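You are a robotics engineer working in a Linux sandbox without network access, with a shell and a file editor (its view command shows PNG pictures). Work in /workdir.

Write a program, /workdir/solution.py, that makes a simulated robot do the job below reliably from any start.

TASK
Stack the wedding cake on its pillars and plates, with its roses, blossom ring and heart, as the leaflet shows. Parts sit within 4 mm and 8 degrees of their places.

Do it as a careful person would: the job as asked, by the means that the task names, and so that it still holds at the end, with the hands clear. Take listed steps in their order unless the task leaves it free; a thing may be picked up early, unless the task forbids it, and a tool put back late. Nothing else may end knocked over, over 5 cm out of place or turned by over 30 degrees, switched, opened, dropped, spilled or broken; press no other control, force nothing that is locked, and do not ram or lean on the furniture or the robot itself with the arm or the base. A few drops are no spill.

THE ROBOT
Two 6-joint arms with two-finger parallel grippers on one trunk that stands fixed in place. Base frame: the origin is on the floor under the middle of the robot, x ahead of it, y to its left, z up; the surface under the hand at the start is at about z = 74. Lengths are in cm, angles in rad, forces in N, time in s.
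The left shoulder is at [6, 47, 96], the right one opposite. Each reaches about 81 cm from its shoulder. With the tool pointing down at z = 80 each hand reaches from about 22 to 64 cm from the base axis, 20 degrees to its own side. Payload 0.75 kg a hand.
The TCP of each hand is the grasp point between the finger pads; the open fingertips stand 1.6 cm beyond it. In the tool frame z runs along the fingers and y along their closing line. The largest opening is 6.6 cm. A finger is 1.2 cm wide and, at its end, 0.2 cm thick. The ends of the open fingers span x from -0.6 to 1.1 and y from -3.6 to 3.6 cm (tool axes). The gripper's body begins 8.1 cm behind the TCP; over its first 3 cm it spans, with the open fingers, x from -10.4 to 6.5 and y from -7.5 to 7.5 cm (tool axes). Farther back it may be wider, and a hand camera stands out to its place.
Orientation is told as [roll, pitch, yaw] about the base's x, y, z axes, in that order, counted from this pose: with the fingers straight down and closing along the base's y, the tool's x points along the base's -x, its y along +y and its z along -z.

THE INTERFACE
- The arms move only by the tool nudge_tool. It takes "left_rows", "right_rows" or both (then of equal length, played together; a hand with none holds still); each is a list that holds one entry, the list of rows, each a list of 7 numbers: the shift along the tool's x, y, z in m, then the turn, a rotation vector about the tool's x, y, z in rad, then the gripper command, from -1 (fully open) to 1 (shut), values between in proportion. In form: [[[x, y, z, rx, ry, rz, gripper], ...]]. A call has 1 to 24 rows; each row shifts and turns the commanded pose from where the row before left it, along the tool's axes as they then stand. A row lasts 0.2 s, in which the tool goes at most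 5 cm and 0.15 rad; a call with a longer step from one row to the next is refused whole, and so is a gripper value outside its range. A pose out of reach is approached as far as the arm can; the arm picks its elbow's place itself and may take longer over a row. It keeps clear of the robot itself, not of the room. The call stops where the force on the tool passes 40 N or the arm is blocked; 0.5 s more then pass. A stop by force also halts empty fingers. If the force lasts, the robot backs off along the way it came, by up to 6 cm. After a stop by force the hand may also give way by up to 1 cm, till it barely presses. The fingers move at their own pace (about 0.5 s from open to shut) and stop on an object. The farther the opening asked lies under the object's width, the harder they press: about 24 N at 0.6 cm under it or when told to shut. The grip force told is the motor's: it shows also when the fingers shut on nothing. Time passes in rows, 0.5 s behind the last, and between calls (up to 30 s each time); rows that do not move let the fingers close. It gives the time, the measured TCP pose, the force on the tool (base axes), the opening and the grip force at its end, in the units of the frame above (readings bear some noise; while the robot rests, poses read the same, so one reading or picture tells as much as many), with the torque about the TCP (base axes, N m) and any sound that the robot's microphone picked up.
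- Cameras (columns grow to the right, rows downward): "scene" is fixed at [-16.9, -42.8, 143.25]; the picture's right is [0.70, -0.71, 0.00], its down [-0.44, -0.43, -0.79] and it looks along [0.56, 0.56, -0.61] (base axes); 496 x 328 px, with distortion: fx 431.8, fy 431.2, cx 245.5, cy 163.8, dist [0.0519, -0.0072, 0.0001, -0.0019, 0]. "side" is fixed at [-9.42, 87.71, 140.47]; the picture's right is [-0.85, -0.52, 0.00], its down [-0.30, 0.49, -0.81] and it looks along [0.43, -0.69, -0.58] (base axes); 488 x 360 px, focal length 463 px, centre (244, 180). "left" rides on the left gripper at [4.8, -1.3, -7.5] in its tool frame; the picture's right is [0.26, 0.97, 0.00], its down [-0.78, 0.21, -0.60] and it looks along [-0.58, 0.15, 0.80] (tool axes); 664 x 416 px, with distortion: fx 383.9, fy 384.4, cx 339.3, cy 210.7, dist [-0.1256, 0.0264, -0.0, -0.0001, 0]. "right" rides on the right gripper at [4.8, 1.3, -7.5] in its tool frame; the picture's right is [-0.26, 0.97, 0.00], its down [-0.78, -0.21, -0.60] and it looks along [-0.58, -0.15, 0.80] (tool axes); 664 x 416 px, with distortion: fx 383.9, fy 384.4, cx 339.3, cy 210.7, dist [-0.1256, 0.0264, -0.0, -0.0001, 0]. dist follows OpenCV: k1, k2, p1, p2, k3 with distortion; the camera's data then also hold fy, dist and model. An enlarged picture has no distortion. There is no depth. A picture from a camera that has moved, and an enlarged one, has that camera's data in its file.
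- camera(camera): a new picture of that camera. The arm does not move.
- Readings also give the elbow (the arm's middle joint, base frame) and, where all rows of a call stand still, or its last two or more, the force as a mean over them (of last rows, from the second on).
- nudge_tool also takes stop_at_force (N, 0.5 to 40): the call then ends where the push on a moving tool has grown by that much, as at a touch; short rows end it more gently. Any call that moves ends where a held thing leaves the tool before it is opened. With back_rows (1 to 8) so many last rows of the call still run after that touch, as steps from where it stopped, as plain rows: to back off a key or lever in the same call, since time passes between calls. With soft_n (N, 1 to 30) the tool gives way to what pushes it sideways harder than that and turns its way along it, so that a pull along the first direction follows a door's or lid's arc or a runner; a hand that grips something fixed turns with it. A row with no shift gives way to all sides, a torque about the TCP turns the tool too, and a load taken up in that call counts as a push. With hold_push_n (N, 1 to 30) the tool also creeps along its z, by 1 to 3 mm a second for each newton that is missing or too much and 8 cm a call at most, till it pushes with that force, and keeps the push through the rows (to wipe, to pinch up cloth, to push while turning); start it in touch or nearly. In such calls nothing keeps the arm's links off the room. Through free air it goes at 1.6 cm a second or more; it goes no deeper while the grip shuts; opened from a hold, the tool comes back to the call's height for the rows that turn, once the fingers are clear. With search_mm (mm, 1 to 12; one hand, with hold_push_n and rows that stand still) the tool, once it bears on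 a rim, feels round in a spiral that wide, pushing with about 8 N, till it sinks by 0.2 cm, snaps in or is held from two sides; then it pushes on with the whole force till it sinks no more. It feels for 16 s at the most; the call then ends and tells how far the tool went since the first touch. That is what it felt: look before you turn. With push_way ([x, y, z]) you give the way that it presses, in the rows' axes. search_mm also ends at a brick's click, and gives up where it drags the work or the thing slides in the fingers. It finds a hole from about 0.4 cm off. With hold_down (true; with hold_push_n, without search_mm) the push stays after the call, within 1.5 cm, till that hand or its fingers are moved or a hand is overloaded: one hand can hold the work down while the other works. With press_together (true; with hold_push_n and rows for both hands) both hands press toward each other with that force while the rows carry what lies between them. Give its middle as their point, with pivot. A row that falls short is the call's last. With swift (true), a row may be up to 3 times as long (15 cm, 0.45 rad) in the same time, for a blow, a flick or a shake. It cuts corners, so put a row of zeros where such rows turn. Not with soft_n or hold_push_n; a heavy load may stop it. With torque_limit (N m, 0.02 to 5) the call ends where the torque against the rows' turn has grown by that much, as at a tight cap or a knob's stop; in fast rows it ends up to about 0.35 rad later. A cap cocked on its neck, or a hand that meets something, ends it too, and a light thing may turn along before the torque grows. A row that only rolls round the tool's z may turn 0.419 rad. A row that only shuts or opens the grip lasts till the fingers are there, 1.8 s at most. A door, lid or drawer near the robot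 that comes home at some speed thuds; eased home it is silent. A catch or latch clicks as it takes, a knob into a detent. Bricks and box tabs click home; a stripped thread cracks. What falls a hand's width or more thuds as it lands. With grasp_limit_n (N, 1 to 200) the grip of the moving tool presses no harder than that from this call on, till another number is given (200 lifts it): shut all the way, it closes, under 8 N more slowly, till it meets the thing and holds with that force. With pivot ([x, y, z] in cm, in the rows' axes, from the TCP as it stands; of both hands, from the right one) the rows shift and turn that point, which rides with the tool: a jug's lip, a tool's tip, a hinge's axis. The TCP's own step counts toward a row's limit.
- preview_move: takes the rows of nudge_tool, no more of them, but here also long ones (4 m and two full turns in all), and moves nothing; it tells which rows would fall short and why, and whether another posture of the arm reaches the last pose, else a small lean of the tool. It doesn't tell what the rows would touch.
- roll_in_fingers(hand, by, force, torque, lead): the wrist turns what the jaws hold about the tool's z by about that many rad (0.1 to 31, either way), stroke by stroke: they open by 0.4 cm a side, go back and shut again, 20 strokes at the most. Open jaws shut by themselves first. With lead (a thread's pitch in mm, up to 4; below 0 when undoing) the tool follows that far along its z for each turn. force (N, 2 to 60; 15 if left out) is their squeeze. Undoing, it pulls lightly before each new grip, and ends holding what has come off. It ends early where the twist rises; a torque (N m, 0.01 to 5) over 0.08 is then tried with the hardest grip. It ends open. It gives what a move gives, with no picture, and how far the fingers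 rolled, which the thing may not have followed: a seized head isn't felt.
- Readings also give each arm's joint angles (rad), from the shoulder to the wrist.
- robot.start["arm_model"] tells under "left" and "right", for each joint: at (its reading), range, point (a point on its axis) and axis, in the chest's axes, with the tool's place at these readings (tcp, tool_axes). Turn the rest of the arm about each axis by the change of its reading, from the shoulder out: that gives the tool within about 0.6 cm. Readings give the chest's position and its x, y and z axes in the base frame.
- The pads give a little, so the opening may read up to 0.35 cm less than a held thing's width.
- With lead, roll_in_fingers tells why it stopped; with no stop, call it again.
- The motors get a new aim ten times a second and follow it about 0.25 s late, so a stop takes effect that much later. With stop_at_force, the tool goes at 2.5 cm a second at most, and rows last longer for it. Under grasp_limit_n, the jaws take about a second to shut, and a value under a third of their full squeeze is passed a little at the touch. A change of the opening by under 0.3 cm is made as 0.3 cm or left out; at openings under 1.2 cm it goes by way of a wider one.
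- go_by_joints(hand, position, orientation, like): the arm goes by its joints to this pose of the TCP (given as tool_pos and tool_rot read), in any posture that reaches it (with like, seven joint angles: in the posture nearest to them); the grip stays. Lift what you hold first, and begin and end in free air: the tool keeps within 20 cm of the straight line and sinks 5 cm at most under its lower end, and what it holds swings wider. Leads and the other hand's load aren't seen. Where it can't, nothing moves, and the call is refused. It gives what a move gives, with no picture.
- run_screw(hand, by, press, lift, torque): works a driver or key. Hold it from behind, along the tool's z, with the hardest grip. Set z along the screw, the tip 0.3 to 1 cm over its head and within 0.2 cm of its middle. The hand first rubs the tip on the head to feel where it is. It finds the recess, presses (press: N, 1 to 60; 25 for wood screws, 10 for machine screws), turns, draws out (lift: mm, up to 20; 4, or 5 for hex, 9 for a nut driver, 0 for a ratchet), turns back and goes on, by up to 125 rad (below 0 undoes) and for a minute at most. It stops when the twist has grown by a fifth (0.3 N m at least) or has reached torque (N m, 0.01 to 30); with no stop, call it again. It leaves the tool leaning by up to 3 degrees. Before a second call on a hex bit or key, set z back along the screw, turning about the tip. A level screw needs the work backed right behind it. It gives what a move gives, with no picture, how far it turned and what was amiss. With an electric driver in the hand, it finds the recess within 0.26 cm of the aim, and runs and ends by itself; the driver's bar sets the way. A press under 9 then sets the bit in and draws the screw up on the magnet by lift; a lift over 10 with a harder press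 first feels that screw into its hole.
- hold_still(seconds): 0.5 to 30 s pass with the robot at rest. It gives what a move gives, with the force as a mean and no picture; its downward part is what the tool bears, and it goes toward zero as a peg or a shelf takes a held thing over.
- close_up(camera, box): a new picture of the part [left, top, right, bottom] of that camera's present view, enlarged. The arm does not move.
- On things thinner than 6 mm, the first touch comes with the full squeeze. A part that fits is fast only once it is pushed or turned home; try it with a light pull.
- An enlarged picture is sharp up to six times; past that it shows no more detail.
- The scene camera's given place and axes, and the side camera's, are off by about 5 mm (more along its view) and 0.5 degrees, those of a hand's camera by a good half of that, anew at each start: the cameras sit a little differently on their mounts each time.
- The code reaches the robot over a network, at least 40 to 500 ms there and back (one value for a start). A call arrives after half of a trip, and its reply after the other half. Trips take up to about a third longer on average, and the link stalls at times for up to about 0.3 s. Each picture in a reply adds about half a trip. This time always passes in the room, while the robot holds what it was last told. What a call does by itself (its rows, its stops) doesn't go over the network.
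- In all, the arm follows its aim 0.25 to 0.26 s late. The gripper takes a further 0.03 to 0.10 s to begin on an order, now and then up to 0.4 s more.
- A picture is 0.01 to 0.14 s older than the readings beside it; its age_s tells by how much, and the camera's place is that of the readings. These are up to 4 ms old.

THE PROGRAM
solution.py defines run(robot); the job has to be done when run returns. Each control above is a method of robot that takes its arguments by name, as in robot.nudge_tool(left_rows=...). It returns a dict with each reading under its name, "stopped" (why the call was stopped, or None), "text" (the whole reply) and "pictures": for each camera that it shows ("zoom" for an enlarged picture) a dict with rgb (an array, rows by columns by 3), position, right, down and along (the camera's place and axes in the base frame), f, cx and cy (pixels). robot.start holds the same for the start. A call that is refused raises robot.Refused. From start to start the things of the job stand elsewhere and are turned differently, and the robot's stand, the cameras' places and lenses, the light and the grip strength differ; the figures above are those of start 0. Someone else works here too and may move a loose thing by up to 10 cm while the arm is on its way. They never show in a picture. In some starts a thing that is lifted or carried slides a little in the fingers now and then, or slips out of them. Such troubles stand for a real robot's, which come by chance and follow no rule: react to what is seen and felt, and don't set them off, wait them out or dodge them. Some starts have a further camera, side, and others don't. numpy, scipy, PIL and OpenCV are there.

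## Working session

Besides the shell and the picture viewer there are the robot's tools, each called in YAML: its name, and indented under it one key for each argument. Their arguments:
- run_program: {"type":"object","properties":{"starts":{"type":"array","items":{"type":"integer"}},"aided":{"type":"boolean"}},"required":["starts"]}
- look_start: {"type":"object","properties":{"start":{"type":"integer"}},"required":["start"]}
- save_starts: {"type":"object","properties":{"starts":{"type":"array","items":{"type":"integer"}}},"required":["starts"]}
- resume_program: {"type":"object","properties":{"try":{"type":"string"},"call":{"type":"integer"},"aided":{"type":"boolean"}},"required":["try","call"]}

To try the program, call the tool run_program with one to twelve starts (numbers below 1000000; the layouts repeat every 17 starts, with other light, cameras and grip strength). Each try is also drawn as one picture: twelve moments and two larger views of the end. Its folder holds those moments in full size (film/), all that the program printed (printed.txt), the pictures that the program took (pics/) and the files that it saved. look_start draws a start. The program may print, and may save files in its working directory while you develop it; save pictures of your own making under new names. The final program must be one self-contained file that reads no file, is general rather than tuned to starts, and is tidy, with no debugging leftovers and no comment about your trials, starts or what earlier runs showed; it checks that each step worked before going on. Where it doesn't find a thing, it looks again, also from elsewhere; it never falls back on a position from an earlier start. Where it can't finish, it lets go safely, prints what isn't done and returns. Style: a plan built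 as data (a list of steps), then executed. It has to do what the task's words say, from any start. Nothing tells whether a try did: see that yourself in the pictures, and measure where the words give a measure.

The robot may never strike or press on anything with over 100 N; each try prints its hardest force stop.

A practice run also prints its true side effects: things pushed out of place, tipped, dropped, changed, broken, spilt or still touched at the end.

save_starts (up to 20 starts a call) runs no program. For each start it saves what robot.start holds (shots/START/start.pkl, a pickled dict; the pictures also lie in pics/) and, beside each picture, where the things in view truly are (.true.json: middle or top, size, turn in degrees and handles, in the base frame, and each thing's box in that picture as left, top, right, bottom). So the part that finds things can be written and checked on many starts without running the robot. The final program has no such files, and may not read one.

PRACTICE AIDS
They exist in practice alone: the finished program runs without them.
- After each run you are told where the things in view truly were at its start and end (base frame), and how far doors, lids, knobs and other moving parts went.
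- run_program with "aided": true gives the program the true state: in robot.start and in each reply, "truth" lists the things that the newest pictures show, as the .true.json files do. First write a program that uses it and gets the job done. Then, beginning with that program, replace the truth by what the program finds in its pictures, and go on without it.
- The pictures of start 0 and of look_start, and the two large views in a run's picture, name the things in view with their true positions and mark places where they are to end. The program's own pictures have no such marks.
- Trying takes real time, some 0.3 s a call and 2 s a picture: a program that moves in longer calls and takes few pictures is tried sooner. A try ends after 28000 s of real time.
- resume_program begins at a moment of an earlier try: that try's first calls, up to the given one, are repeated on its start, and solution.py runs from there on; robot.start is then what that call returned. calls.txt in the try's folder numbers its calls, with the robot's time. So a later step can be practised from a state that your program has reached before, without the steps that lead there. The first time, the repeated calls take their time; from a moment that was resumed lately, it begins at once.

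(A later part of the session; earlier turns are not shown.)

```bash
cd /workdir; cat src/e_room.py src/h_bench.py src/i_grasp.py
```

```text
# ---------------------------------------------------------------- clearance, routes and viewpoints

def skin(solid, step):
    """Points all over a solid that is lofted between two four-cornered rings."""
    def shares(one, two):
        return np.linspace(0, 1, int(np.ceil(np.linalg.norm(two - one, axis=-1).max() / step)) + 1)

    low, high = solid.rings
    points = []
    for share in shares(low, high):
        a, b, c, d = low + share * (high - low)
        u, v = shares(a, b)[:, None, None], shares(a, d)[:, None]
        sheet = (1 - v) * (a + u * (b - a)) + v * (d + u * (c - d))
        points += [sheet.reshape(-1, 3)] if share in (0, 1) else [sheet[0], sheet[-1], sheet[1:-1, 0], sheet[1:-1, -1]]
    return np.vstack(points)


def gripper_skin():
    """Rows of: a point of the shut gripper, how it moves with the opening, and the room that it wants."""
    blade, knuckle, heel = SHAPES["finger+"].solids
    finger_points = np.vstack([skin(blade, 0.7), knuckle.rings[:, ::2].reshape(-1, 3), skin(heel, 1.7)])
    body = np.vstack([skin(solid, 2.3) for solid in SHAPES["hand"].solids])
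    points = np.vstack([finger_points, finger_points * [1, -1, 1], body])
    travel = np.r_[np.full(len(finger_points), 0.5), np.full(len(finger_points), -0.5), np.zeros(len(body))]
    return np.c_[points, travel, 0.5 * ramp(points[:, 2], 0, -9)]


GRIPPER_SKIN = gripper_skin()
FAR = 2.5


def arm_points(hand, tools):
    """The elbow and the wrist for these tool poses."""
    q = np.nan_to_num(joints_for(hand, tools))
    elbow = SHOULDER[hand] + about(2, -SIDE[hand] * q[..., 0]) @ about(1, q[..., 1]) @ UPPER_ARM
    return elbow, tools[..., :3, 3] - WRIST_TO_TCP * tools[..., :3, 2]


def gripper_bodies(tool, opening):
    return [(SHAPES["hand"], tool), *((finger.shape, tool @ finger.pose) for finger in fingers_of(None, opening))]


def arm_bodies(hand, tool, opening):
    elbow, wrist = arm_points(hand, tool)
    return [*gripper_bodies(tool, opening), (SHAPES["link"], pointing(elbow, wrist - elbow)),
            (SHAPES["link"], pointing(SHOULDER[hand], elbow - SHOULDER[hand]))]


class Room:
    """The table, the robot's stand and some bodies, each given as a shape and its pose."""

    def __init__(self, bodies):
        self.bodies = []
        for shape, pose in [(SHAPES["stand"], frame()), *bodies]:
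            corners = carry(pose, shape.corners)
            self.bodies.append((shape, inverse(pose), corners.min(0), corners.max(0)))

    def gaps(self, points, far=FAR):
        x, y, z = columns = np.ascontiguousarray(points.reshape(-1, 3).T, np.float32)
        gaps = np.minimum(z - TABLE, far)
        least, most = columns.min(1) - far, columns.max(1) + far
        for shape, back, low, high in self.bodies:
            if (low < most).all() and (high > least).all():
                low, high = np.float32(low - far), np.float32(high + far)
                near = np.flatnonzero((z < high[2]) & (z > low[2]) & (x > low[0]) & (x < high[0])
                                      & (y > low[1]) & (y < high[1]))
                if len(near):
                    gaps[near] = np.minimum(gaps[near], shape.distance(carry(back, columns[:, near].T), far))
        return gaps.reshape(points.shape[:-1])

    def clearance(self, hand, tools, opening, load=None):
        """The room to spare around an arm, and what it holds, at each of these tool poses."""
        points = GRIPPER_SKIN[:, :3] + np.outer(GRIPPER_SKIN[:, 3], [0, opening, 0])
        spare = (self.gaps(carry(tools, points), FAR + 0.5) - GRIPPER_SKIN[:, 4]).min(-1)
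        elbow, wrist = arm_points(hand, tools)
        forearm = wrist[..., None, :] + np.linspace(0, 1, 7)[:, None] * (elbow - wrist)[..., None, :]
        spare = np.minimum(spare, self.gaps(forearm, FAR + 4).min(-1) - 4)
        if load is not None:
            spare = np.minimum(spare, self.gaps(carry(tools @ load.pose, load.shape.skin)).min(-1))
        return spare

    def in_sight(self, eyes, points):
        """Whether each point can be seen from each eye."""
        towards = eyes[:, None] - points
        reach = np.minimum(0.35 * np.arange(1, 17) ** 1.45, np.linalg.norm(towards, axis=-1, keepdims=True) - 3)
        return self.gaps(points[:, None] + unit(towards)[..., None, :] * reach[..., None], 0.1).min(-1) > 0


def awkwardness(q):
    """Zero for an easy posture, growing toward the joints' limits and the arm's singular postures."""
    spare = np.minimum(q - JOINT_LOW, JOINT_HIGH - q).min(-1)
    spare = np.minimum.reduce([spare - 0.08, q[..., 2] - 0.5, q[..., 4] - 0.22])
    return np.where(spare > 0, ramp(spare, 0.35, 0) ** 2, np.inf)


def first_fit(costs, test, batch=24, most=720):
    """The index with the least cost after adding test(indices), which is slow and never below zero."""
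    order = np.argsort(costs)[:min(most, np.isfinite(costs).sum())]
    best, least = None, np.inf
    for start in range(0, len(order), batch):
        some = order[start:start + batch]
        if costs[some[0]] >= least:
            break
        total = costs[some] + test(some)
        if total.min() < least:
            best, least = some[total.argmin()], total.min()
    return best, least


def gazes(arm, target, distances, elevations, rolls=(0.0, 0.7, -0.7, np.pi), aims=(0.3, 0.6), headings=24):
    """Tool poses from which the hand's camera looks at the target."""
    heading, distance, elevation, roll, aim = (grid.ravel() for grid in np.meshgrid(
        np.arange(headings) * 2 * np.pi / headings, distances, np.radians(elevations), rolls, aims))
    sight = tool_turn(heading, np.pi / 2 - elevation, roll)
    turn = sight @ about(1, aim)
    tools = frame(target - sight[:, :, 2] * distance[:, None] - turn @ arm.calibration.mount()[:3, 3], turn)
    return tools[np.isfinite(awkwardness(arm.calibration.joints(tools)))]


def sight_lines(arm, tools, points):
    """For each tool pose and point, the direction toward it over the distance; zero where the camera misses it."""
    cameras = tools @ arm.calibration.mount()
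    local = carry(inverse(cameras), points)
    u, v = (local[..., k] / local[..., 2].clip(1e-3) for k in (0, 1))
    column, row = (np.round((flat + 1) * 20).astype(int).clip(0, 40) for flat in (u, v))
    towards = points - cameras[:, None, :3, 3]
    return towards / (towards ** 2).sum(-1, keepdims=True) * arm.field_of_view()[row, column][..., None]


def insight(lines):
    """What sight lines tell about where their points are, as information matrices."""
    return (lines ** 2).sum(-1)[..., None, None] * np.eye(3) - lines[..., :, None] * lines[..., None, :]


def best_gaze(arm, room, screens, tools, points, known, travel=0.03):
    """The tool pose, free in the room, that past the screens adds most to what is known of the points; and that."""
    def gain(lines):
        squares = (np.swapaxes(lines, 0, 1) @ axes) ** 2
        grown = sizes[:, None] + squares.sum(-1, keepdims=True)
        return np.log((grown / sizes[:, None]).prod(-1) * (1 - (squares / grown).sum(-1))).mean(0)

    def test(some):
        open_lines = lines[some] * screens.in_sight(carry(tools[some], eye[None])[:, 0], points)[..., None]
        spare = room.clearance(arm.hand, tools[some], arm.opening)
        return np.where(spare > 1.8, gains[some] - gain(open_lines), np.inf)

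    eye, q = arm.calibration.mount()[:3, 3], arm.calibration.joints(tools)
    (sizes, axes), lines = np.linalg.eigh(known), sight_lines(arm, tools, points)
    gains = gain(lines)
    effort = travel * (abs(q - arm.q) * [3, 3, 2, 1, 1, 1]).max(1) + 0.1 * awkwardness(q)
    best, _ = first_fit(effort - gains, test)
    if best is None:
        return None, 0.0
    return tools[best], insight(lines[best] * screens.in_sight(carry(tools[best], eye)[None], points)[0][:, None])


def leg(arm, start, end, straight):
    """Closely spaced joint readings from one posture to another, by the joints or along a line."""
    one, two = arm.calibration.tool(start), arm.calibration.tool(end)
    twist = twist_between(one, two)
    count = int(max(np.linalg.norm(twist[:3]) / 1.5, abs(end - start).max() / 0.06)) + 1
    shares = np.arange(1, count + 1)[:, None] / count
    if not straight:
        return start + shares * (end - start)
    path = np.array([arm.calibration.joints(twisted(one, share * twist)) for share in shares[:-1]] + [end])
    smooth = abs(np.diff(np.vstack([start, path]), axis=0)).max() < 0.25
    return path if smooth and np.isfinite(awkwardness(path[:-1])).all() else None


def paced(path, speed):
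    """Every so many readings of a path, starting and ending gently."""
    count = int(np.ceil(len(path) / speed)) + 2
    steps = np.minimum(np.arange(1, count + 1), np.arange(count, 0, -1)).clip(None, 2.5)
    marks = np.cumsum(steps) / steps.sum() * len(path) - 1
    return np.array([np.interp(marks, np.arange(len(path)), angles) for angles in path.T]).T


def find_route(arm, room, goal):
    """A clear way to these joint readings, as a list of readings, or None. What is held stays level if it can."""
    def raised(tool):
        inward = unit((SHOULDER[arm.hand] - tool[:3, 3]) * [1, 1, 0])
        vias = [arm.calibration.joints(shifted(tool, up * UP + back * inward))
                for up, back in ((3, 0), (7, 0), (6, 5), (13, 0), (12, 8), (20, 4), (20, 14), (3, 12), (28, 10))]
        return [via for via in vias if np.isfinite(awkwardness(via))]

    def passable(one, two, straight):
        key = (one.tobytes(), two.tobytes(), straight)
        if key not in tried:
            path = tried[key] = leg(arm, one, two, straight)
            if path is not None:
                tools = np.array([arm.calibration.tool(q) for q in path])
                away = np.linalg.norm(tools[:, None, :3, 3] - ends[:, :3, 3], axis=-1)
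                wanted = (at_ends - 0.15 + 0.25 * (away - 1).clip(0)).min(1).clip(None, 1.7)
                if (room.clearance(arm.hand, tools, arm.opening, arm.held) < wanted).any():
                    tried[key] = None
        return tried[key]

    ends = np.array([arm.tool(), arm.calibration.tool(goal)])
    at_ends, tried = room.clearance(arm.hand, ends, arm.opening, arm.held), {}
    ways = [[arm.q, *first, *between, *last, goal] for first in [[]] + [[via] for via in raised(ends[0])]
            for last in [[]] + [[via] for via in raised(ends[1])] for between in ([], [arm.rest()])]
    ways.sort(key=lambda way: (abs(np.diff(way, axis=0)) * [3, 3, 2, 1, 1, 1]).max(1).sum() + 0.05 * len(way))
    for straight in (True, False) if arm.held else (False,):
        for way in ways:
            if all(passable(one, two, straight) is not None for one, two in zip(way, way[1:])):
                return np.vstack([passable(one, two, straight) for one, two in zip(way, way[1:])])
    return None


# ---------------------------------------------------------------- the robot and what it knows

class Bench:
    """Both arms, the things that have been found, and the ways to look at them."""

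    def __init__(self, robot):
        self.robot = robot
        self.arms = {hand: Arm(robot, hand) for hand in HANDS}
        for hand, arm in self.arms.items():
            arm.other = self.arms[OTHER[hand]]
        self.things, self.cake, self.doubt = [], None, (0.12, 0.003)
        self.unknown = [(blocks((18, 90, -70, 90, TABLE, TABLE + 9.5)), frame())]

    def room(self, arm, without=(), alone=False, seen=False):
        """What this arm has to keep clear of; alone leaves out the other arm, seen what has not been looked at."""
        other = arm.other
        bodies = [(thing.shape, thing.pose) for thing in self.things if not thing.holder and thing not in without]
        if not alone:
            bodies += arm_bodies(other.hand, other.tool(), other.opening)
            bodies += [(other.held.shape, other.tool() @ other.held.pose)] if other.held else []
        return Room(bodies if seen else bodies + self.unknown)

    def travel(self, arm, goal, without=()):
        """Goes to these joint readings; the other arm makes way if it has to and is free."""
        other, room = arm.other, self.room(arm, without)
        gaps = [space.clearance(arm.hand, arm.calibration.tool(goal)[None], arm.opening, arm.held)[0]
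                for space in (room, self.room(arm, without, alone=True))]
        path = find_route(arm, room, goal) if gaps[0] > min(gaps[1] - 0.01, 1.5) else None
        if path is None and not other.held and abs(other.q - other.rest()).max() > 0.1:
            self.travel(other, other.rest())
            path = find_route(arm, self.room(arm, without), goal)
        if path is None:
            raise Trouble(f"the {arm.hand} arm has no clear way")
        arm.slack = Slack(*self.doubt)
        arm.follow(paced(path, 1.3 if arm.held else 2.2), rests=2)

    def look(self, arm, centre=None, radius=None):
        """A picture from this hand, enlarged around the centre if one is given."""
        whole = [0, 0, *arm.lens["rgb"].shape[1::-1]]
        reply = self.robot.close_up(camera=arm.hand, box=whole if centre is None else arm.frame_around(centre, radius))
        picture = reply["pictures"]["zoom"]
        arm.q = joints_for(arm.hand, camera_pose(picture) @ inverse(arm.calibration.given_mount))
        balance = white_balance(picture["rgb"]) if arm.balance is None else arm.balance
        return View(arm.hand, picture, {hand: each.posture() for hand, each in self.arms.items()}, balance)

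    def look_from(self, arm, tool, centre=None, radius=None):
        self.travel(arm, arm.calibration.joints(tool))
        return self.look(arm, centre, radius)

    def find_cake(self):
        for hand, x, y in (("left", 27, 12), ("right", 27, -2), ("left", 23, 26), ("left", 34, 8), ("right", 25, -20)):
            found = spot_cake(self.look_from(self.arms[hand], frame([x, y, 105], tool_turn(0, 0.05))))
            if found:
                self.cake = Thing("bottom", found[0]).expect(spread([3, 3, 0.01], [0.001, 0.001, 0.1]))
                self.things.append(self.cake)
                behind = shifted(standing(self.cake.place), [11, 0, 0])
                self.unknown += [(SHAPES["leaflet"], shifted(behind, [0, y, 0])) for y in (-18, 10)]
                return
        raise Trouble("the bottom tier was not found")

    def calibrate(self, arm, count=5):
        """Looks at the bottom tier from the postures that tell most about this arm's errors."""
        room, top = self.room(arm, alone=True), self.cake.place + 6.5 * UP
        tools = gazes(arm, top, (22, 27), (42, 58, 75), aims=(0.35, 0.5))
        tools = tools[(sight_lines(arm, tools, carry(self.cake.pose, CAKE_MARKS)).any(-1).sum(1) == 9)]
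        tools = tools[::len(tools) // 150 + 1]
        tools = tools[room.clearance(arm.hand, tools, arm.opening) > 2.2]
        postures = arm.calibration.joints(tools)
        slopes = np.array([np.c_[sum(arm.calibration.sensitivity(q)), np.eye(6)[:, [0, 1, 5]]] for q in postures])
        infos = np.swapaxes(slopes, 1, 2) @ Slack().info @ slopes
        known, sightings = np.diag(np.r_[Calibration.SPREAD, 3, 3, 0.1] ** -2.0), []
        merits = -awkwardness(postures)
        for _ in range(min(2 * count, len(tools))):
            best = (merits + np.linalg.slogdet(known + infos)[1] - 0.25 * abs(postures - arm.q).max(1)).argmax()
            merits[best] = -np.inf
            view = self.look_from(arm, tools[best])
            found = spot_cake(view)
            if found and np.linalg.norm(found[0][:3, 3] - self.cake.place) < 9:
                arm.balance = view.balance if arm.balance is None else arm.balance
                known, sightings = known + infos[best], sightings + [(view, *found[1:])]
            if len(sightings) == count:
                break
        if len(sightings) < 3:
            raise Trouble(f"the {arm.hand} hand's camera does not find the bottom tier")
        views = [view for view, *_ in sightings]
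        calibrate_on_marks(sightings, self.cake)
        fit(views, [self.cake], loose=[] if self.cake.seen else [self.cake], calibrate=True, slide=0.9,
            reach=(0.4, 0.3, 0.2))
        return views

    def scan(self, arm, points, count, earlier=(), distances=(24, 30)):
        """Pictures that, with the earlier ones, show these points from several sides."""
        aims = points[np.linspace(0, len(points) - 1, min(len(points), 9)).astype(int)]
        tools = np.vstack([gazes(arm, aim, distances, (55, 75), headings=10, aims=(0.3, 0.5)) for aim in aims])
        tools = tools[::len(tools) // 900 + 1]
        room, screens = self.room(arm, alone=True), self.room(arm, alone=True, seen=True)
        known, views = np.tile(np.eye(3) / 60 ** 2, (len(points), 1, 1)), []
        for view in earlier:
            shown = view.inside(*view.project(points)) & ~view.hidden(points, self.things)
            known += insight(unit(points - view.eye) / 30 * shown[:, None])
        for _ in range(count if len(tools) else 0):
            tool, learnt = best_gaze(arm, room, screens, tools, points, known, travel=0.01)
            if tool is not None:
                views.append(self.look_from(arm, tool))
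                known, tools = known + learnt, tools[np.linalg.norm(tools - tool, axis=(1, 2)) > 3]
        return views

    def ground(self, hand):
        """Points over the part of the table where this arm's parts may be."""
        x, y = (grid.ravel() for grid in np.meshgrid(np.arange(-17, 21, 3.3), np.arange(0, 50, 3.3)))
        points = self.cake.place + np.c_[x, SIDE[hand] * y, np.full(len(x), 2.0)]
        return points[(np.hypot(x, y) > 12) & (points[:, 0] > 19.5) & ((x < 14) | (y > 16))]

    def table_box(self, height):
        x, y, _ = self.cake.place
        return [18.5, y - 56, TABLE + 0.2], [x + 24, y + 58, TABLE + height]

    def find_furniture(self, views):
        """Finds the trays and the leaflet."""
        volume = Volume(views, *self.table_box(1.2), 0.4, [self.cake])
        for kind, side in (("left tray", 1), ("right tray", -1), ("leaflet", 0)):
            found = proposals(volume, kind, floor_under([]), 2 if side else 1)
            found = [pose for _, pose in found if side * (pose[1, 3] - self.cake.place[1]) >= 0]
            if not found:
                raise Trouble(f"the {kind} was not found")
            self.things.append(Thing(kind, found[0]).expect(spread([1, 1, 0.01], [0.001, 0.001, 0.06])))
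        fit(views, self.things[-1:], self.things, self.things[-1:], reach=(0.8, 0.5, 0.3), steady=True)
        fit(views, self.things[:-1], self.things, self.things[:-1], reach=(0.8, 0.5, 0.3, 0.2, 0.12), calibrate=True)

    def missing(self):
        kinds = list(PARTS)
        for thing in self.things:
            if thing.kind in kinds:
                kinds.remove(thing.kind)
        return kinds

    def nearest_arm(self, place):
        return min(self.arms.values(), key=lambda arm: np.linalg.norm(place - SHOULDER[arm.hand]))

    def gather(self, views, box, grounds):
        """Finds the missing parts in the views, and adds closer views and ones from elsewhere as long as it has to."""
        for least in (0.78, 0.7, 0.55):
            found, doubtful = find_parts(views, self.things, self.missing(), box, least)
            self.things += found
            if not self.missing() or least < 0.6:
                return
            for thing in doubtful:
                points = thing.middle + ring_at(circle(1.2, 4), 1.2)
                views += self.scan(self.nearest_arm(thing.place), points, 3, distances=(17, 21))
            for hand, points in grounds.items() if len(doubtful) < len(self.missing()) or least < 0.75 else ():
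                views += self.scan(self.arms[hand], points, 3, views, distances=(20, 26))

    def survey(self):
        """Calibrates the arms and finds everything on the table."""
        self.find_cake()
        views = []
        for hand, arm in self.arms.items():
            views += self.calibrate(arm)
            views += self.scan(arm, self.ground(hand), 8)
        self.find_furniture(views)
        self.unknown = self.unknown[:1]
        self.gather(views, self.table_box(7.2), {hand: self.ground(hand) for hand in HANDS})
        landmarks = [thing for thing in self.things if thing.kind not in ("leaflet", "pink", "red", "heart")]
        for thing in landmarks:
            if thing.kind in PARTS:
                resting(thing, floor_under(self.things))
        fit(views, landmarks, self.things, landmarks, reach=(0.25, 0.15, 0.1), calibrate=True)
        self.unknown, self.doubt = [], (0.25, 0.007)


# ---------------------------------------------------------------- the plan, and the choice of arm and grasp

@dataclass(eq=False)
class Step:
    """Parts of one kind go to these spots of their support, at this height, and sink in by this depth."""
    name: str
    kind: str
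    support: str
    spots: np.ndarray
    height: float
    depth: float


MIDDLE = np.zeros((1, 2))
PLAN = [
    Step("the pink roses", "pink", "bottom", CUPS, CUP_RIM - STEM, STEM),
    Step("the lower red rose", "red", "bottom", MIDDLE, HEIGHT["bottom"] - STEM, STEM),
    Step("the long pillars", "long", "bottom", PEGS["bottom"], ICING["bottom"], 0.94),
    Step("the large plate", "large", "bottom", MIDDLE, ICING["bottom"] + HEIGHT["long"] - PLATE_FEET, PLATE_FEET),
    Step("the middle tier", "middle", "large", MIDDLE, PLATE_FACE, HEIGHT["large"] - PLATE_FACE),
    Step("the upper red rose", "red", "middle", MIDDLE, HEIGHT["middle"] - STEM, STEM),
    Step("the short pillars", "short", "middle", PEGS["middle"], ICING["middle"], 0.94),
    Step("the small plate", "small", "middle", MIDDLE, ICING["middle"] + HEIGHT["short"] - PLATE_FEET, PLATE_FEET),
    Step("the top tier", "top", "small", MIDDLE, PLATE_FACE, HEIGHT["small"] - PLATE_FACE),
    Step("the blossom ring", "ring", "top", MIDDLE, ICING["top"], HEIGHT["top"] - ICING["top"]),
    Step("the heart", "heart", "top", MIDDLE, HEIGHT["top"] - STEM, STEM),
]

AROUND = 24
SYMMETRY = {"large": 4, "small": 4, "middle": 4, "top": 4, "heart": 2}
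HOLDS = {  # the pads' height on the part, its width there, the first and every how many directions serve, a cost
    "pink": [(2.3, 2.65, 0, 1, 0)], "red": [(2.6, 3.1, 0, 1, 0)],
    "long": [(5.0, 1.8, 0, 1, 0), (3.8, 1.8, 0, 1, 0.3)], "short": [(3.4, 1.8, 0, 1, 0), (2.6, 1.8, 0, 1, 0.3)],
    "large": [(2.2, 1.42, 0, 6, 0)], "small": [(2.2, 1.42, 0, 6, 0)],
    "middle": [(HEIGHT["middle"] - 0.85, 1.58, 0, 1, 0)], "top": [(HEIGHT["top"] - 0.85, 1.58, 0, 1, 0)],
    "ring": [(0.72, 3.76, 0, 1, 0)], "heart": [(3.3, 0.58, 0, 12, 0), (3.9, 4.2, 6, 12, 0.6)]}
TILTS = np.radians([0, 15, 30, 42, 54, 66, 78])
STAND_OFF, HOVER = 4.0, 1.5
END_OVER_END = about(0, np.pi)


@dataclass
class Handling:
    """Which arm takes a part, at which tool pose in the part's frame, and to which spot."""
    arm: Arm
    part: Thing
    grasp: np.ndarray
    width: float
    gap: float
    spot: int
    order: int


def grasps(kind):
    """Tool poses in a part's frame and their costs, by hold, tilt, roll and direction."""
    hold, tilt, roll, direction = np.meshgrid(range(len(HOLDS[kind])), TILTS, (0, np.pi), range(AROUND), indexing="ij")
    height, _, first, every, cost = np.moveaxis(np.array(HOLDS[kind])[hold], -1, 0)
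    turn = tool_turn(direction * 2 * np.pi / AROUND, tilt, roll)
    cost = cost + 0.7 * (tilt - 0.55) ** 2 + 0.2 * roll
    serves = (direction % every == first) & ((tilt > 0) | (roll == 0))
    return frame(height[..., None] * UP - turn @ PAD, turn), np.where(serves, cost, np.inf)


def working_costs(arm, room, tools, opening, rise, costs):
    """Adds what it costs an arm to come to these tool poses along its fingers and to rise from them."""
    stages = [tools, tools @ frame([0, 0, -STAND_OFF]), shifted(tools, rise * UP), tools @ frame([0, 0, -1.5])]
    costs = costs + np.mean([awkwardness(arm.calibration.joints(stage)) for stage in stages], 0)
    for stage in stages:
        free = np.isfinite(costs)
        if free.any():
            spare = room.clearance(arm.hand, stage[free], opening)
            costs[free] += np.where(spare > 0.04, 1.5 * ramp(spare, 0.7, 0) ** 2, np.inf)
    return costs


def hold_costs(arm, room, kind, pose, gap, rise):
    """What each grasp costs at a part's pose, with the jaws this much wider than the part."""
    tools, costs = grasps(kind)
    return np.array([working_costs(arm, room, pose @ tools[k], hold[1] + gap, rise, costs[k] / 2)
                     for k, hold in enumerate(HOLDS[kind])])


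def best_turn(order, costs):
    """For each grasp, the least of the costs over so many equal turns of the part."""
    return np.tile(costs.reshape(*costs.shape[:-1], order, -1).min(-2), order)


def same_poses(part):
    """The poses in which a part's model fills the same room, with a round part's y level."""
    if part.kind in SYMMETRY:
        poses = [part.pose]
    else:
        poses = [pointing(part.place, part.pose[:3, 2])]
    if part.kind in ("long", "short"):
        poses.append(pointing(carry(part.pose, HEIGHT[part.kind] * UP), -part.pose[:3, 2]))
    elif part.kind == "heart":
        poses.append(part.pose @ standing((0, 0, 0), np.pi))
    return [pose for pose in poses if pose[2, 2] > -0.6] or poses


def choose_handling(bench, step, parts, seats, order):
    """Pairs parts with the seats (by spot) so that all is easiest, and gives the pair to do first, or None."""
    options = {}
    for arm in bench.arms.values():
        room, clear = bench.room(arm, alone=True), bench.room(arm, without=parts, alone=True)
        places = {spot: best_turn(order, hold_costs(arm, clear, step.kind, seat, 0.9, step.depth + HOVER))
                  for spot, seat in seats.items()}
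        spare_reach = 0.03 * np.linalg.norm(bench.cake.place - SHOULDER[arm.hand]) * (len(parts) > len(seats))
        for index, part in enumerate(parts):
            for pose, gap in itertools.product(same_poses(part), (1.6, 0.9)):
                picks = hold_costs(arm, room, step.kind, pose, gap, 3.0) + (1.6 - gap) - spare_reach
                for spot, place in places.items():
                    best = np.unravel_index((picks + place).argmin(), picks.shape)
                    if picks[best] + place[best] < options.get((index, spot), [np.inf])[0]:
                        width = HOLDS[step.kind][best[0]][1]
                        handling = Handling(arm, part, grasps(step.kind)[0][best], width, gap, spot, order)
                        options[index, spot] = picks[best] + place[best], picks[best] - place[best], handling, pose
    spots = list(seats)
    table = [[options.get((index, spot), [50])[0] for spot in spots] for index in range(len(parts))]
    pairs = [(index, spots[column]) for index, column in zip(*linear_sum_assignment(table))]
    feasible = [options[pair] for pair in pairs if pair in options]
    if not feasible:
        return None
    cost, _, handling, pose = min(feasible, key=lambda option: option[1])
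    handling.part.pose, handling.cost = pose, cost
    return handling
```

```bash
cd /workdir; cat src/d_vision.py src/c_shapes.py
```

```text
# ---------------------------------------------------------------- pictures and model fitting

def ramp(value, zero, one):
    return np.clip((value - zero) / (one - zero), 0, 1)


def hue_and_tint(colours):
    """Hue in degrees (red 0, blue 90) and its strength, with the camera's tone curve undone."""
    light = np.log((colours + np.float32(14)) / (np.float32(272) - colours))
    redness, blueness = light[..., 0] - light[..., 1], light[..., 2] - light[..., 1]
    return np.degrees(np.arctan2(blueness, redness)), np.hypot(redness, blueness)


def paint_match(colours, paints):
    """How well each row of colours suits that row's paint, from 0 to 1."""
    hue, tint = hue_and_tint(colours)
    middle, width, least, most = PAINT_RANGES[paints].T.reshape(4, -1, *[1] * (hue.ndim - 1))
    return ramp(abs(hue - middle), width + 10, width) * ramp(tint, least / 2 - 0.01, least) * ramp(tint, 2 * most, most)


def edge_scale(brightness):
    """The step in brightness that counts as full contrast."""
    return (brightness + 25) * (300 - brightness) / 210


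def spread(shift, turn):
    """The information matrix of a pose known to within these shifts and turns."""
    return np.diag(np.r_[np.broadcast_to(shift, 3), np.broadcast_to(turn, 3)] ** -2.0)


class Thing:
    """A body and what is believed about its pose; a held one's pose is in the holder's tool frame."""

    def __init__(self, kind, pose, holder=None):
        self.kind, self.shape, self.pose, self.holder = kind, SHAPES[kind], pose, holder
        self.expect(spread(0.1, 0.02))
        self.score = self.seen = self.merit = 0.0
        self.seat = None
        self.covariance = np.eye(6)

    def expect(self, info, pose=None):
        self.mean, self.info = self.pose if pose is None else pose, info
        return self

    def error(self):
        return twist_between(self.mean, self.pose)

    def update(self, step):
        self.pose = twisted(self.pose, step)

    @property
    def place(self):
        return self.pose[:3, 3]

    @property
    def middle(self):
        return carry(self.pose, self.shape.centre)


class Slack:
    """The small error of an arm's calibration in one posture."""

    def __init__(self, shift=0.12, turn=0.003, mean=np.zeros(6)):
        self.mean, self.twist, self.info = mean, mean, spread(shift, turn)

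    def error(self):
        return self.twist - self.mean

    def update(self, step):
        self.twist = self.twist + step


@dataclass
class Posture:
    """An arm's state while a picture was taken."""
    calibration: Calibration
    q: np.ndarray
    opening: float
    slack: Slack

    def tool(self):
        return twisted(self.calibration.tool(self.q), self.slack.twist)


@dataclass
class Outline:
    """Points on the visible edges of a thing in one picture."""
    points: np.ndarray
    pixels: np.ndarray
    normals: np.ndarray
    scale: np.ndarray
    paints: np.ndarray
    weights: np.ndarray


def fingers_of(hand, opening):
    return [Thing("finger+", frame([0, opening / 2, 0]), hand), Thing("finger-", frame([0, -opening / 2, 0]), hand)]


def sample(image, pixels):
    pixels = pixels.astype(np.float32)
    flat = pixels.reshape(len(pixels), -1, 2)
    values = cv2.remap(image, flat, None, cv2.INTER_LINEAR, borderMode=cv2.BORDER_REPLICATE)
    return np.float32(values).reshape(pixels.shape[:-1] + image.shape[2:])


class View:
    """An undistorted picture of a hand's camera."""

    def __init__(self, hand, picture, postures, balance):
        self.hand, self.postures, self.balance = hand, postures, balance
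        soft = cv2.GaussianBlur(picture["rgb"].astype(np.float32), (0, 0), 0.8)
        self.image = cv2.convertScaleAbs(soft * np.float32(balance / np.min(balance)))
        self.focal, self.centre = picture["f"], np.array([picture["cx"], picture["cy"]]) - 0.5
        self.size = np.array(self.image.shape[1::-1])
        self.grippers = [finger for name, posture in postures.items() for finger in fingers_of(name, posture.opening)]
        self.grippers.append(Thing("hand", frame(), OTHER[hand]))
        self.refresh()

    def refresh(self):
        self.tools = {hand: posture.tool() for hand, posture in self.postures.items()}
        self.camera = self.tools[self.hand] @ self.postures[self.hand].calibration.mount()
        self.eye = self.camera[:3, 3]

    def pose_of(self, thing):
        return self.tools[thing.holder] @ thing.pose if thing.holder else thing.pose

    def project(self, points):
        local = (points - self.eye) @ self.camera[:3, :3]
        return local[..., :2] / local[..., 2:].clip(0.5) * self.focal + self.centre, local[..., 2]

    def rays(self, pixels):
        flat = (np.asarray(pixels, float) - self.centre) / self.focal
        return unit(np.concatenate([flat, np.ones_like(flat[..., :1])], -1) @ self.camera[:3, :3].T)

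    def inside(self, pixels, depth, border=3):
        return (depth > 2) & (pixels > border).all(-1) & (pixels < self.size - 1 - border).all(-1)

    def hidden(self, points, scene, subject=None):
        hidden = np.zeros(len(points), bool)
        bodies = [*self.grippers, *scene]
        poses = np.array([self.pose_of(body) for body in bodies])
        towards = np.array([carry(pose, body.shape.centre) for pose, body in zip(poses, bodies)]) - self.eye
        along = unit(points - self.eye) @ towards.T
        radii = np.array([body.shape.radius for body in bodies]) + 0.1
        for index in np.flatnonzero(((towards ** 2).sum(1) - along.clip(0) ** 2 < radii ** 2).any(0)):
            body, back, rest = bodies[index], inverse(poses[index]), np.flatnonzero(~hidden)
            margin = 0.08 if index < len(self.grippers) and body is not subject else -0.025
            hidden[rest] = body.shape.hides(carry(back, self.eye), carry(back, points[rest]), margin)
        return hidden

    def open_pixels(self, shrink):
        """A mask, smaller than the picture, of where it looks down on the table past the grippers."""
        width, rows = self.size // 6
        pixels = (np.dstack(np.meshgrid(np.arange(width), np.arange(rows))) + 0.5) * self.size / [width, rows] - 0.5
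        rays = self.rays(pixels.reshape(-1, 2))
        free = (rays[:, 2] < -0.3) & ~self.hidden(self.eye + 25 * rays, [Thing("stand", frame())])
        return cv2.resize(cv2.erode(np.float32(free).reshape(rows, width), np.ones((2, 2))), tuple(self.size // shrink))

    def blot(self, layer, pose, solid, shrink):
        """Sets a layer, smaller than the picture, to zero where this solid shows."""
        corners, depth = self.project(carry(pose, solid.rings.reshape(-1, 3)))
        if depth.max() > 2:
            hull = cv2.convexHull(np.int32(np.round(corners / shrink)))
            cv2.fillConvexPoly(layer, hull, 0)
            cv2.polylines(layer, [hull], True, 0, 2)

    def outline(self, thing, scene=()):
        pose, edges = self.pose_of(thing), thing.shape.edges
        gaze = carry(inverse(pose), self.eye) - edges[:, :3]
        one, two = (gaze * edges[:, 6:9]).sum(1) > 0, (gaze * edges[:, 9:12]).sum(1) > 0
        edges = edges[(one != two) | (one & (edges[:, 12] > 0))]
        points = carry(pose, edges[:, :3])
        pixels, depth = self.project(points)
        keep = np.flatnonzero(self.inside(pixels, depth))
        if len(keep):
            known = any(thing is body for body in [*self.grippers, *scene])
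            keep = keep[~self.hidden(points[keep], scene if known else [*scene, thing], thing)]
        edges, points, pixels, scale = edges[keep], points[keep], pixels[keep], self.focal / depth[keep]
        along = (self.project(points + 0.01 * edges[:, 3:6] @ pose[:3, :3].T)[0] - pixels) / 0.01
        outward = self.project(points + 0.01 * (edges[:, 6:9] + edges[:, 9:12]) @ pose[:3, :3].T)[0] - pixels
        normals = unit(along[:, ::-1] * [1, -1])
        normals *= np.where((normals * outward).sum(1) < 0, -1, 1)[:, None]
        weights = edges[:, 14] * (np.linalg.norm(along, axis=1) / scale).clip(0, 1)
        return Outline(points, pixels, normals, scale, edges[:, 13].astype(int), weights)

    def seek(self, line, reach, shift=0.0):
        """For each outline point: how far out the likeliest edge lies, in pixels, and how clear it is."""
        reach = np.maximum(reach * line.scale, 2.2)
        half = int(min(reach.max(), 40)) + 5
        steps = np.arange(-half, half + 1)
        across = line.normals[:, None, None] * steps[:, None, None]
        beside = (line.normals[:, ::-1] * [1, -1])[:, None, None] * np.array([-1.0, 0, 1])[:, None]
        strip = sample(self.image, (line.pixels + shift)[:, None, None] + across + beside)
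        profile = strip.mean(2)
        rise = np.zeros(profile.shape[:2])
        rise[:, 1:-1] = np.linalg.norm(profile[:, 2:] - profile[:, :-2], axis=-1)
        drift = np.linalg.norm(strip[:, :, 2] - strip[:, :, 0], axis=-1)
        contrast = rise / edge_scale(ndimage.uniform_filter1d(profile.mean(-1), 5, axis=1))
        clear = contrast ** 2 / (contrast ** 2 + 0.05 ** 2) * rise ** 2 / (rise ** 2 + 2 * drift ** 2 + 1e-6)
        clear *= 0.15 + 0.85 * paint_match(np.roll(profile, 2, 1), line.paints)
        peak = (rise > np.roll(rise, 1, 1)) & (rise >= np.roll(rise, -1, 1)) & (abs(steps) <= reach[:, None] + 1)
        merit = peak * clear * contrast ** 0.3 * np.exp(-(steps / reach[:, None]) ** 2)
        rows, best = np.arange(len(reach)), merit.argmax(1).clip(1, 2 * half - 1)
        before, at, after = (rise[rows, best + k] for k in (-1, 0, 1))
        fine = (0.5 * (before - after) / np.minimum(before - 2 * at + after, -1e-6)).clip(-0.5, 0.5)
        offset = steps[best] + fine + (line.normals * shift).sum(1)
        return offset, clear[rows, best] * peak[rows, best]

    def slide(self, line, reach):
        """The shift in pixels, within the reach in cm, that best lays an outline on the picture's edges."""
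        scale = np.median(line.scale)
        shrink = max(1.0, scale / 22)
        span = int(np.ceil(reach * scale / shrink))
        spots = line.pixels / shrink
        corner = np.floor(spots.min(0)) - span - 4
        width, height = (np.ceil(spots.max(0)) + span + 5 - corner).astype(int)
        soft = cv2.GaussianBlur(self.image, (0, 0), 0.4 * shrink) if shrink > 1.3 else self.image
        patch = sample(soft, (np.dstack(np.meshgrid(np.arange(width), np.arange(height))) + corner) * shrink)
        edges = edge_maps(patch)
        paints = {paint: 0.15 + 0.85 * paint_match(patch[None], np.array([paint]))[0] for paint in set(line.paints)}
        bins = np.round(np.arctan2(line.normals[:, 1], line.normals[:, 0]) / np.pi * 8).astype(int) % 8
        first = np.round(spots - corner).astype(int) - span
        inner = np.round(spots - corner - 2 * line.normals).astype(int) - span
        size = 2 * span + 1
        total = np.zeros((size, size), np.float32)
        for (x, y), (u, v), slot, paint, weight in zip(first, inner, bins, line.paints, line.weights):
            total += weight * edges[slot][y:y + size, x:x + size] * paints[paint][v:v + size, u:u + size]
        shifts = np.dstack(np.meshgrid(np.arange(size), np.arange(size))) - span
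        total *= 1 - 0.15 * (shifts ** 2).sum(-1) / span ** 2
        return shifts.reshape(-1, 2)[total.argmax()] * shrink


def edge_maps(image):
    """How clear an edge there is at each pixel, for eight directions."""
    level = edge_scale(cv2.blur(image.mean(-1), (5, 5)))
    gx, gy = (cv2.Sobel(image, cv2.CV_32F, *order, scale=0.25) / level[..., None] for order in ((1, 0), (0, 1)))
    xx, xy, yy = (gx * gx).sum(-1), (gx * gy).sum(-1), (gy * gy).sum(-1)
    maps = []
    for angle in np.arange(8) * np.pi / 8:
        c, s = np.float32(np.cos(angle)), np.float32(np.sin(angle))
        power = (c * c * xx + 2 * c * s * xy + s * s * yy).clip(0)
        maps.append(power / (power + 0.08 ** 2) * (power / (xx + yy + 1e-9)) ** 3)
    return maps


def fit(views, things, scene=(), loose=(), reach=(0.3, 0.2, 0.12, 0.08), slide=0.0, steady=False, calibrate=False):
    """Moves the loose things, and the views unless they are steady, till the things' edges match the pictures.

    Sets each thing's score (the share of its visible outline that was found) and covariance.
    """
    postures = [view.postures[hand] for view in views for hand in HANDS
                if hand == view.hand or any(thing.holder == hand for thing in things)]
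    blocks = list(loose) + ([] if steady else [posture.slack for posture in postures])
    blocks = list(dict.fromkeys(blocks + [posture.calibration for posture in postures if calibrate]))
    ends = np.cumsum([0] + [len(item.info) for item in blocks])
    columns = {item: np.arange(ends[k], ends[k + 1]) for k, item in enumerate(blocks)}
    prior = np.zeros((ends[-1], ends[-1]))
    for item in blocks:
        prior[np.ix_(columns[item], columns[item])] = item.info
    scene = list(dict.fromkeys([*scene, *things]))
    for stage, distance in enumerate(reach):
        terms = []
        for view in views:
            fingers = [part for part in view.grippers if calibrate and part.holder == view.hand]
            for thing in [*things, *fingers]:
                line = view.outline(thing, scene)
                if len(line.weights) < 4:
                    continue
                sliding = slide and stage == 0 and line.weights.sum() > 1.5
                offset, clear = view.seek(line, distance, view.slide(line, slide) if sliding else 0.0)
                terms.append((thing, line, offset, clear, *derivatives(view, thing, line, columns)))
        bias = np.concatenate([item.error() for item in blocks]) if blocks else np.zeros(0)
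        step = np.zeros(ends[-1])
        for tolerance in (slide + distance if stage == 0 else distance) * np.array([1.0, 0.6, 0.4, 0.3]):
            normal, pull = prior.copy(), -prior @ bias
            for thing, line, offset, clear, index, slope in terms:
                miss = (offset - slope @ step[index]) / np.maximum(tolerance * line.scale, 0.7)
                weight = line.weights * clear / (1 + miss ** 2) ** 2 / 0.4 / (0.4 ** 2 + (0.012 * line.scale) ** 2)
                normal[np.ix_(index, index)] += slope.T @ (slope * weight[:, None])
                pull[index] += slope.T @ (weight * offset)
            step = np.linalg.solve(normal, pull)
        for item in blocks:
            item.update(step[columns[item]])
        for view in views if not steady else ():
            view.refresh()
    covariance = np.linalg.inv(normal)
    for thing in things:
        found = thing.seen = 0.0
        for subject, line, offset, clear, index, slope in terms:
            if subject is thing:
                miss = (offset - slope @ step[index]) / np.maximum(0.05 * line.scale, 1.1)
                found += (line.weights * clear * np.exp(-0.5 * miss ** 2)).sum()
                thing.seen += line.weights.sum()
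        thing.score = found / (thing.seen + 0.5)
        if thing in columns:
            thing.covariance = covariance[np.ix_(columns[thing], columns[thing])]


def derivatives(view, thing, line, columns):
    """Which unknowns move an outline across itself in the picture, and by how many pixels each."""
    flat = (line.pixels - view.centre) / view.focal
    push = (np.c_[line.normals, -(line.normals * flat).sum(1)] * line.scale[:, None]) @ view.camera[:3, :3].T
    parts = {}

    def lever(origin):
        return np.c_[push, cross(line.points - origin, push)]

    def add(item, slope):
        if item in columns:
            parts[item] = parts.get(item, 0) + slope

    own = lever(view.pose_of(thing)[:3, 3])
    add(thing, own @ np.kron(np.eye(2), view.tools[thing.holder][:3, :3]) if thing.holder else own)
    for hand, sign in [(view.hand, -1)] + ([(thing.holder, 1)] if thing.holder else []):
        posture, slope = view.postures[hand], sign * lever(view.tools[hand][:3, 3])
        add(posture.slack, slope)
        if posture.calibration in columns:
            joints, seat = posture.calibration.sensitivity(posture.q)
            add(posture.calibration, slope @ (joints + seat if sign < 0 else joints))
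    if not parts:
        return np.zeros(0, int), np.zeros((len(push), 0))
    return np.concatenate([columns[item] for item in parts]), np.hstack(list(parts.values()))



# ---------------------------------------------------------------- the parts, the room and the grippers

STEM = 1.14
PLATE_FEET, PLATE_FACE = 0.77, 1.06
HEIGHT = {"long": 6.2, "short": 4.6, "large": 3.4, "small": 3.4, "pink": 3.1, "red": 3.6, "ring": 1.3, "heart": 5.05,
          "bottom": 8.3, "middle": 6.4, "top": 5.8}
ICING = {"bottom": 6.51, "middle": 4.58, "top": 3.9}
CUPS, CUP_RIM = circle(7.23, 4), 7.7
PEGS = {"bottom": circle(5.25, 4, np.pi / 4), "middle": circle(3.85, 4, np.pi / 4)}
TRAY_HALF, TRAY_CUP_RIM = np.array([12.5, 13.0]), 0.8 + 1.2
TRAY_CUPS = {"left": np.array([[-8.3, -10.1], [-2.7, -10.1], [-2.7, -4.9]]),
             "right": np.array([[-8.3, 10.1], [-2.7, 10.1], [-2.7, 4.9], [-8.3, 4.9]])}
TRAY_PEGS = {hand: np.array([[x, -SIDE[hand] * y] for x in (2.5, 7.5) for y in (4.9, 10.1)]) for hand in HANDS}
LEAFLET_HALF = 22.2


def square(half):
    return oblong(-half, half, -half, half)


def peg(at, z, paint):
    return lathe([(0.42, z), (0.42, z + 0.65), (0.31, z + 0.94)], paint, at, 16, creases=[0])


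def tier(kind, radius, base, ribbon, extras=(), marks=()):
    top, count = ICING[kind], int(24 + 2 * radius)
    icing = [(radius, ribbon), (radius, top - 0.5), (radius - 0.04, top - 0.3), (radius - 0.15, top - 0.15),
             (radius - 0.3, top - 0.04), (radius - 0.5, top)]
    return Shape([lathe([(0.79, top), (0.79, HEIGHT[kind])], "green"),
                  lathe(icing, "white", count=count, weight=0.15, creases=[], step=0.6),
                  lathe([(radius + 0.25, base), (radius + 0.25, ribbon)], "pink", count=count, weight=0.3, step=0.6),
                  *(peg(at, top, "gold") for at in PEGS.get(kind, ())), *extras],
                 [mark(circle(0.38, 16), HEIGHT[kind], 1, "green"), *marks])


def pillar(length):
    return Shape([lathe([(0.99, 0), (0.99, 0.27)], "white", creases=[0]),
                  lathe([(0.99, length - 0.27), (0.99, length)], "white", creases=[1]),
                  lathe([(0.87, 0.27), (0.87, length - 0.27)], "white", creases=[], weight=0.5)],
                 [mark(circle(0.58, 16), 0, -1, "white"), mark(circle(0.58, 16), length, 1, "white")])


def plate(radius, feet):
    post = [ring_at(square(half), z) for half, z in ((0.71, PLATE_FACE), (0.71, 2.97), (0.51, 3.4))]
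    return Shape([lathe([(radius, PLATE_FEET), (radius, PLATE_FACE)], "white", count=48, weight=0.3, step=0.5),
                  Solid(post, "white"),
                  *(lathe([(0.19, 0), (0.42, 0.29), (0.42, PLATE_FEET)], "white", at, 16, creases=[]) for at in feet)])


def stem(paint):
    return lathe([(0.1, 0), (0.2, 0.32), (0.2, STEM)], paint, count=12, creases=[], weight=2, step=0.1)


def rose(paint, bloom):
    return Shape([stem("green"), lathe([(0.66, STEM), (0.66, STEM + 0.3)], "green", creases=[0]),
                  lathe(bloom, paint, creases=[], weight=0.2)])


def heart():
    angles = np.linspace(-0.75, 2.6, 12)
    x, z = np.vstack([[0, 1.5], np.c_[0.95 + 1.15 * np.cos(angles), 3.9 + 1.15 * np.sin(angles)]]).T
    lobes = []
    for side in (1, -1):
        lobe = Solid([np.c_[side * x, np.full(len(x), side * y), z] for y in (0.29, -0.29)], "gold", weight=0.6)
        lobe.edges = lobe.edges[side * lobe.edges[:, 0] > 0.1]
        lobes.append(lobe)
    return Shape([stem("gold"), lathe([(0.67, STEM), (0.67, STEM + 0.23)], "gold", creases=[]), *lobes])


def tray(hand):
    x, y = TRAY_HALF
    return Shape([block(-x, x, -y, y, 0, 0.8, "purple", step=0.7, creases=[1], weight=0.5),
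                  *(lathe([(0.67, 0.8), (0.67, TRAY_CUP_RIM)], "purple", at, 12, weight=0) for at in TRAY_CUPS[hand]),
                  *(lathe([(0.42, 0.8), (0.42, 1.74)], "purple", at, 8, weight=0) for at in TRAY_PEGS[hand])])


def finger(side):
    """One finger in the tool frame, with the jaws shut."""
    def mirrored(*rings):
        return (np.array(rings) * [1, side, 1])[:, ::side]

    root = ring_at(np.array([[-2.18, 0.55], [1.53, 0.55], [1.89, 2.6], [-2.28, 2.6]]), -3.9)
    blade = Solid(mirrored(root, ring_at(oblong(-0.19, 0.81, 0.01, 0.14), 1.6)), "dark", step=0.15)
    blade.edges[:, 12] = 0
    blade.edges = blade.edges[blade.edges[:, 2] > -2.2]
    x, z = (circle(1.2, 12) + [1.45, -5.15]).T
    knuckle = mirrored(*(np.c_[x, np.full(12, y), z] for y in (2.65, 0.74)))
    heel = mirrored(ring_at(oblong(-3.0, 1.6, 0.8, 2.8), -8.1), ring_at(oblong(-2.3, 1.6, 0.55, 2.7), -3.9))
    return Shape([blade, Solid(knuckle, "dark", weight=0), Solid(heel, "dark", weight=0)])


def blocks(*sizes):
    """A shape that only takes up room and hides things."""
    return Shape([block(*size, "dark", weight=0, step=100) for size in sizes])


TIER_HOLE = mark(square(0.74), 0, -1, "white", 3)
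SHAPES = {
    "bottom": tier("bottom", 8.8, 1.0, 2.02,
                   [lathe([(11.2, 0), (11.2, 1.0)], "gold", count=48, weight=0.3, step=0.8),
                    *(lathe([(0.67, ICING["bottom"]), (0.67, CUP_RIM)], "green", at) for at in CUPS)],
                   [mark(circle(0.39, 16) + at, CUP_RIM, 1, "green") for at in CUPS]),
    "middle": tier("middle", 5.97, 0, 1.09, marks=[TIER_HOLE]),
    "top": tier("top", 3.9, 0, 1.0, marks=[TIER_HOLE]),
    "long": pillar(HEIGHT["long"]),
    "short": pillar(HEIGHT["short"]),
    "large": plate(7.18, PEGS["bottom"]),
    "small": plate(5.15, PEGS["middle"]),
    "pink": rose("pink", [(0.68, 1.34), (1.09, 1.9), (1.33, 2.69), (0.7, 3.0)]),
    "red": rose("red", [(0.79, 1.34), (1.35, 2.07), (1.58, 2.98), (0.85, 3.5)]),
    "ring": Shape([lathe([(1.88, 0), (1.88, 0.85)], "green", count=24, creases=[0], weight=0.5),
                   lathe([(1.95, 0.85), (1.95, 1.1), (1.1, HEIGHT["ring"] - 0.01)], "pink", weight=0)],
                  [mark(circle(1.05, 20), 0, -1, "dark"), mark(circle(0.86, 20), HEIGHT["ring"], 1, "dark", 2)]),
    "heart": heart(),
    "left tray": tray("left"),
    "right tray": tray("right"),
    "leaflet": Shape([Solid([ring_at(oblong(x, x + 0.3, -LEAFLET_HALF, LEAFLET_HALF), z)
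                             for x, z in ((0, 0.1), (15.25, 26.5))], "white", step=1.0),
                      Solid([ring_at(oblong(x, 15.4, -LEAFLET_HALF - 1.5, LEAFLET_HALF + 1.5), z)
                             for x, z in ((0.4, 0.2), (15.3, 26))], "white", weight=0, step=100)]),
    "finger+": finger(1),
    "finger-": finger(-1),
    "hand": blocks((-2.2, 2.2, -7.5, 7.5, -10.5, -7.5), (-3.4, 3.4, -3, 3, -22, -8.5),
                   (-10.4, -3.4, -2.3, 2.3, -13, -9.3), (2.2, 6.5, -2.3, 2.3, -9.5, -7.3)),
    "link": blocks((-3.2, 3.2, -3.2, 3.2, -3, 33)),
    "stand": blocks((-25, 17.8, -58, 58, 70, 83), (-1, 13, 40, 54, 83, 99), (-1, 13, -54, -40, 83, 99)),
}
```

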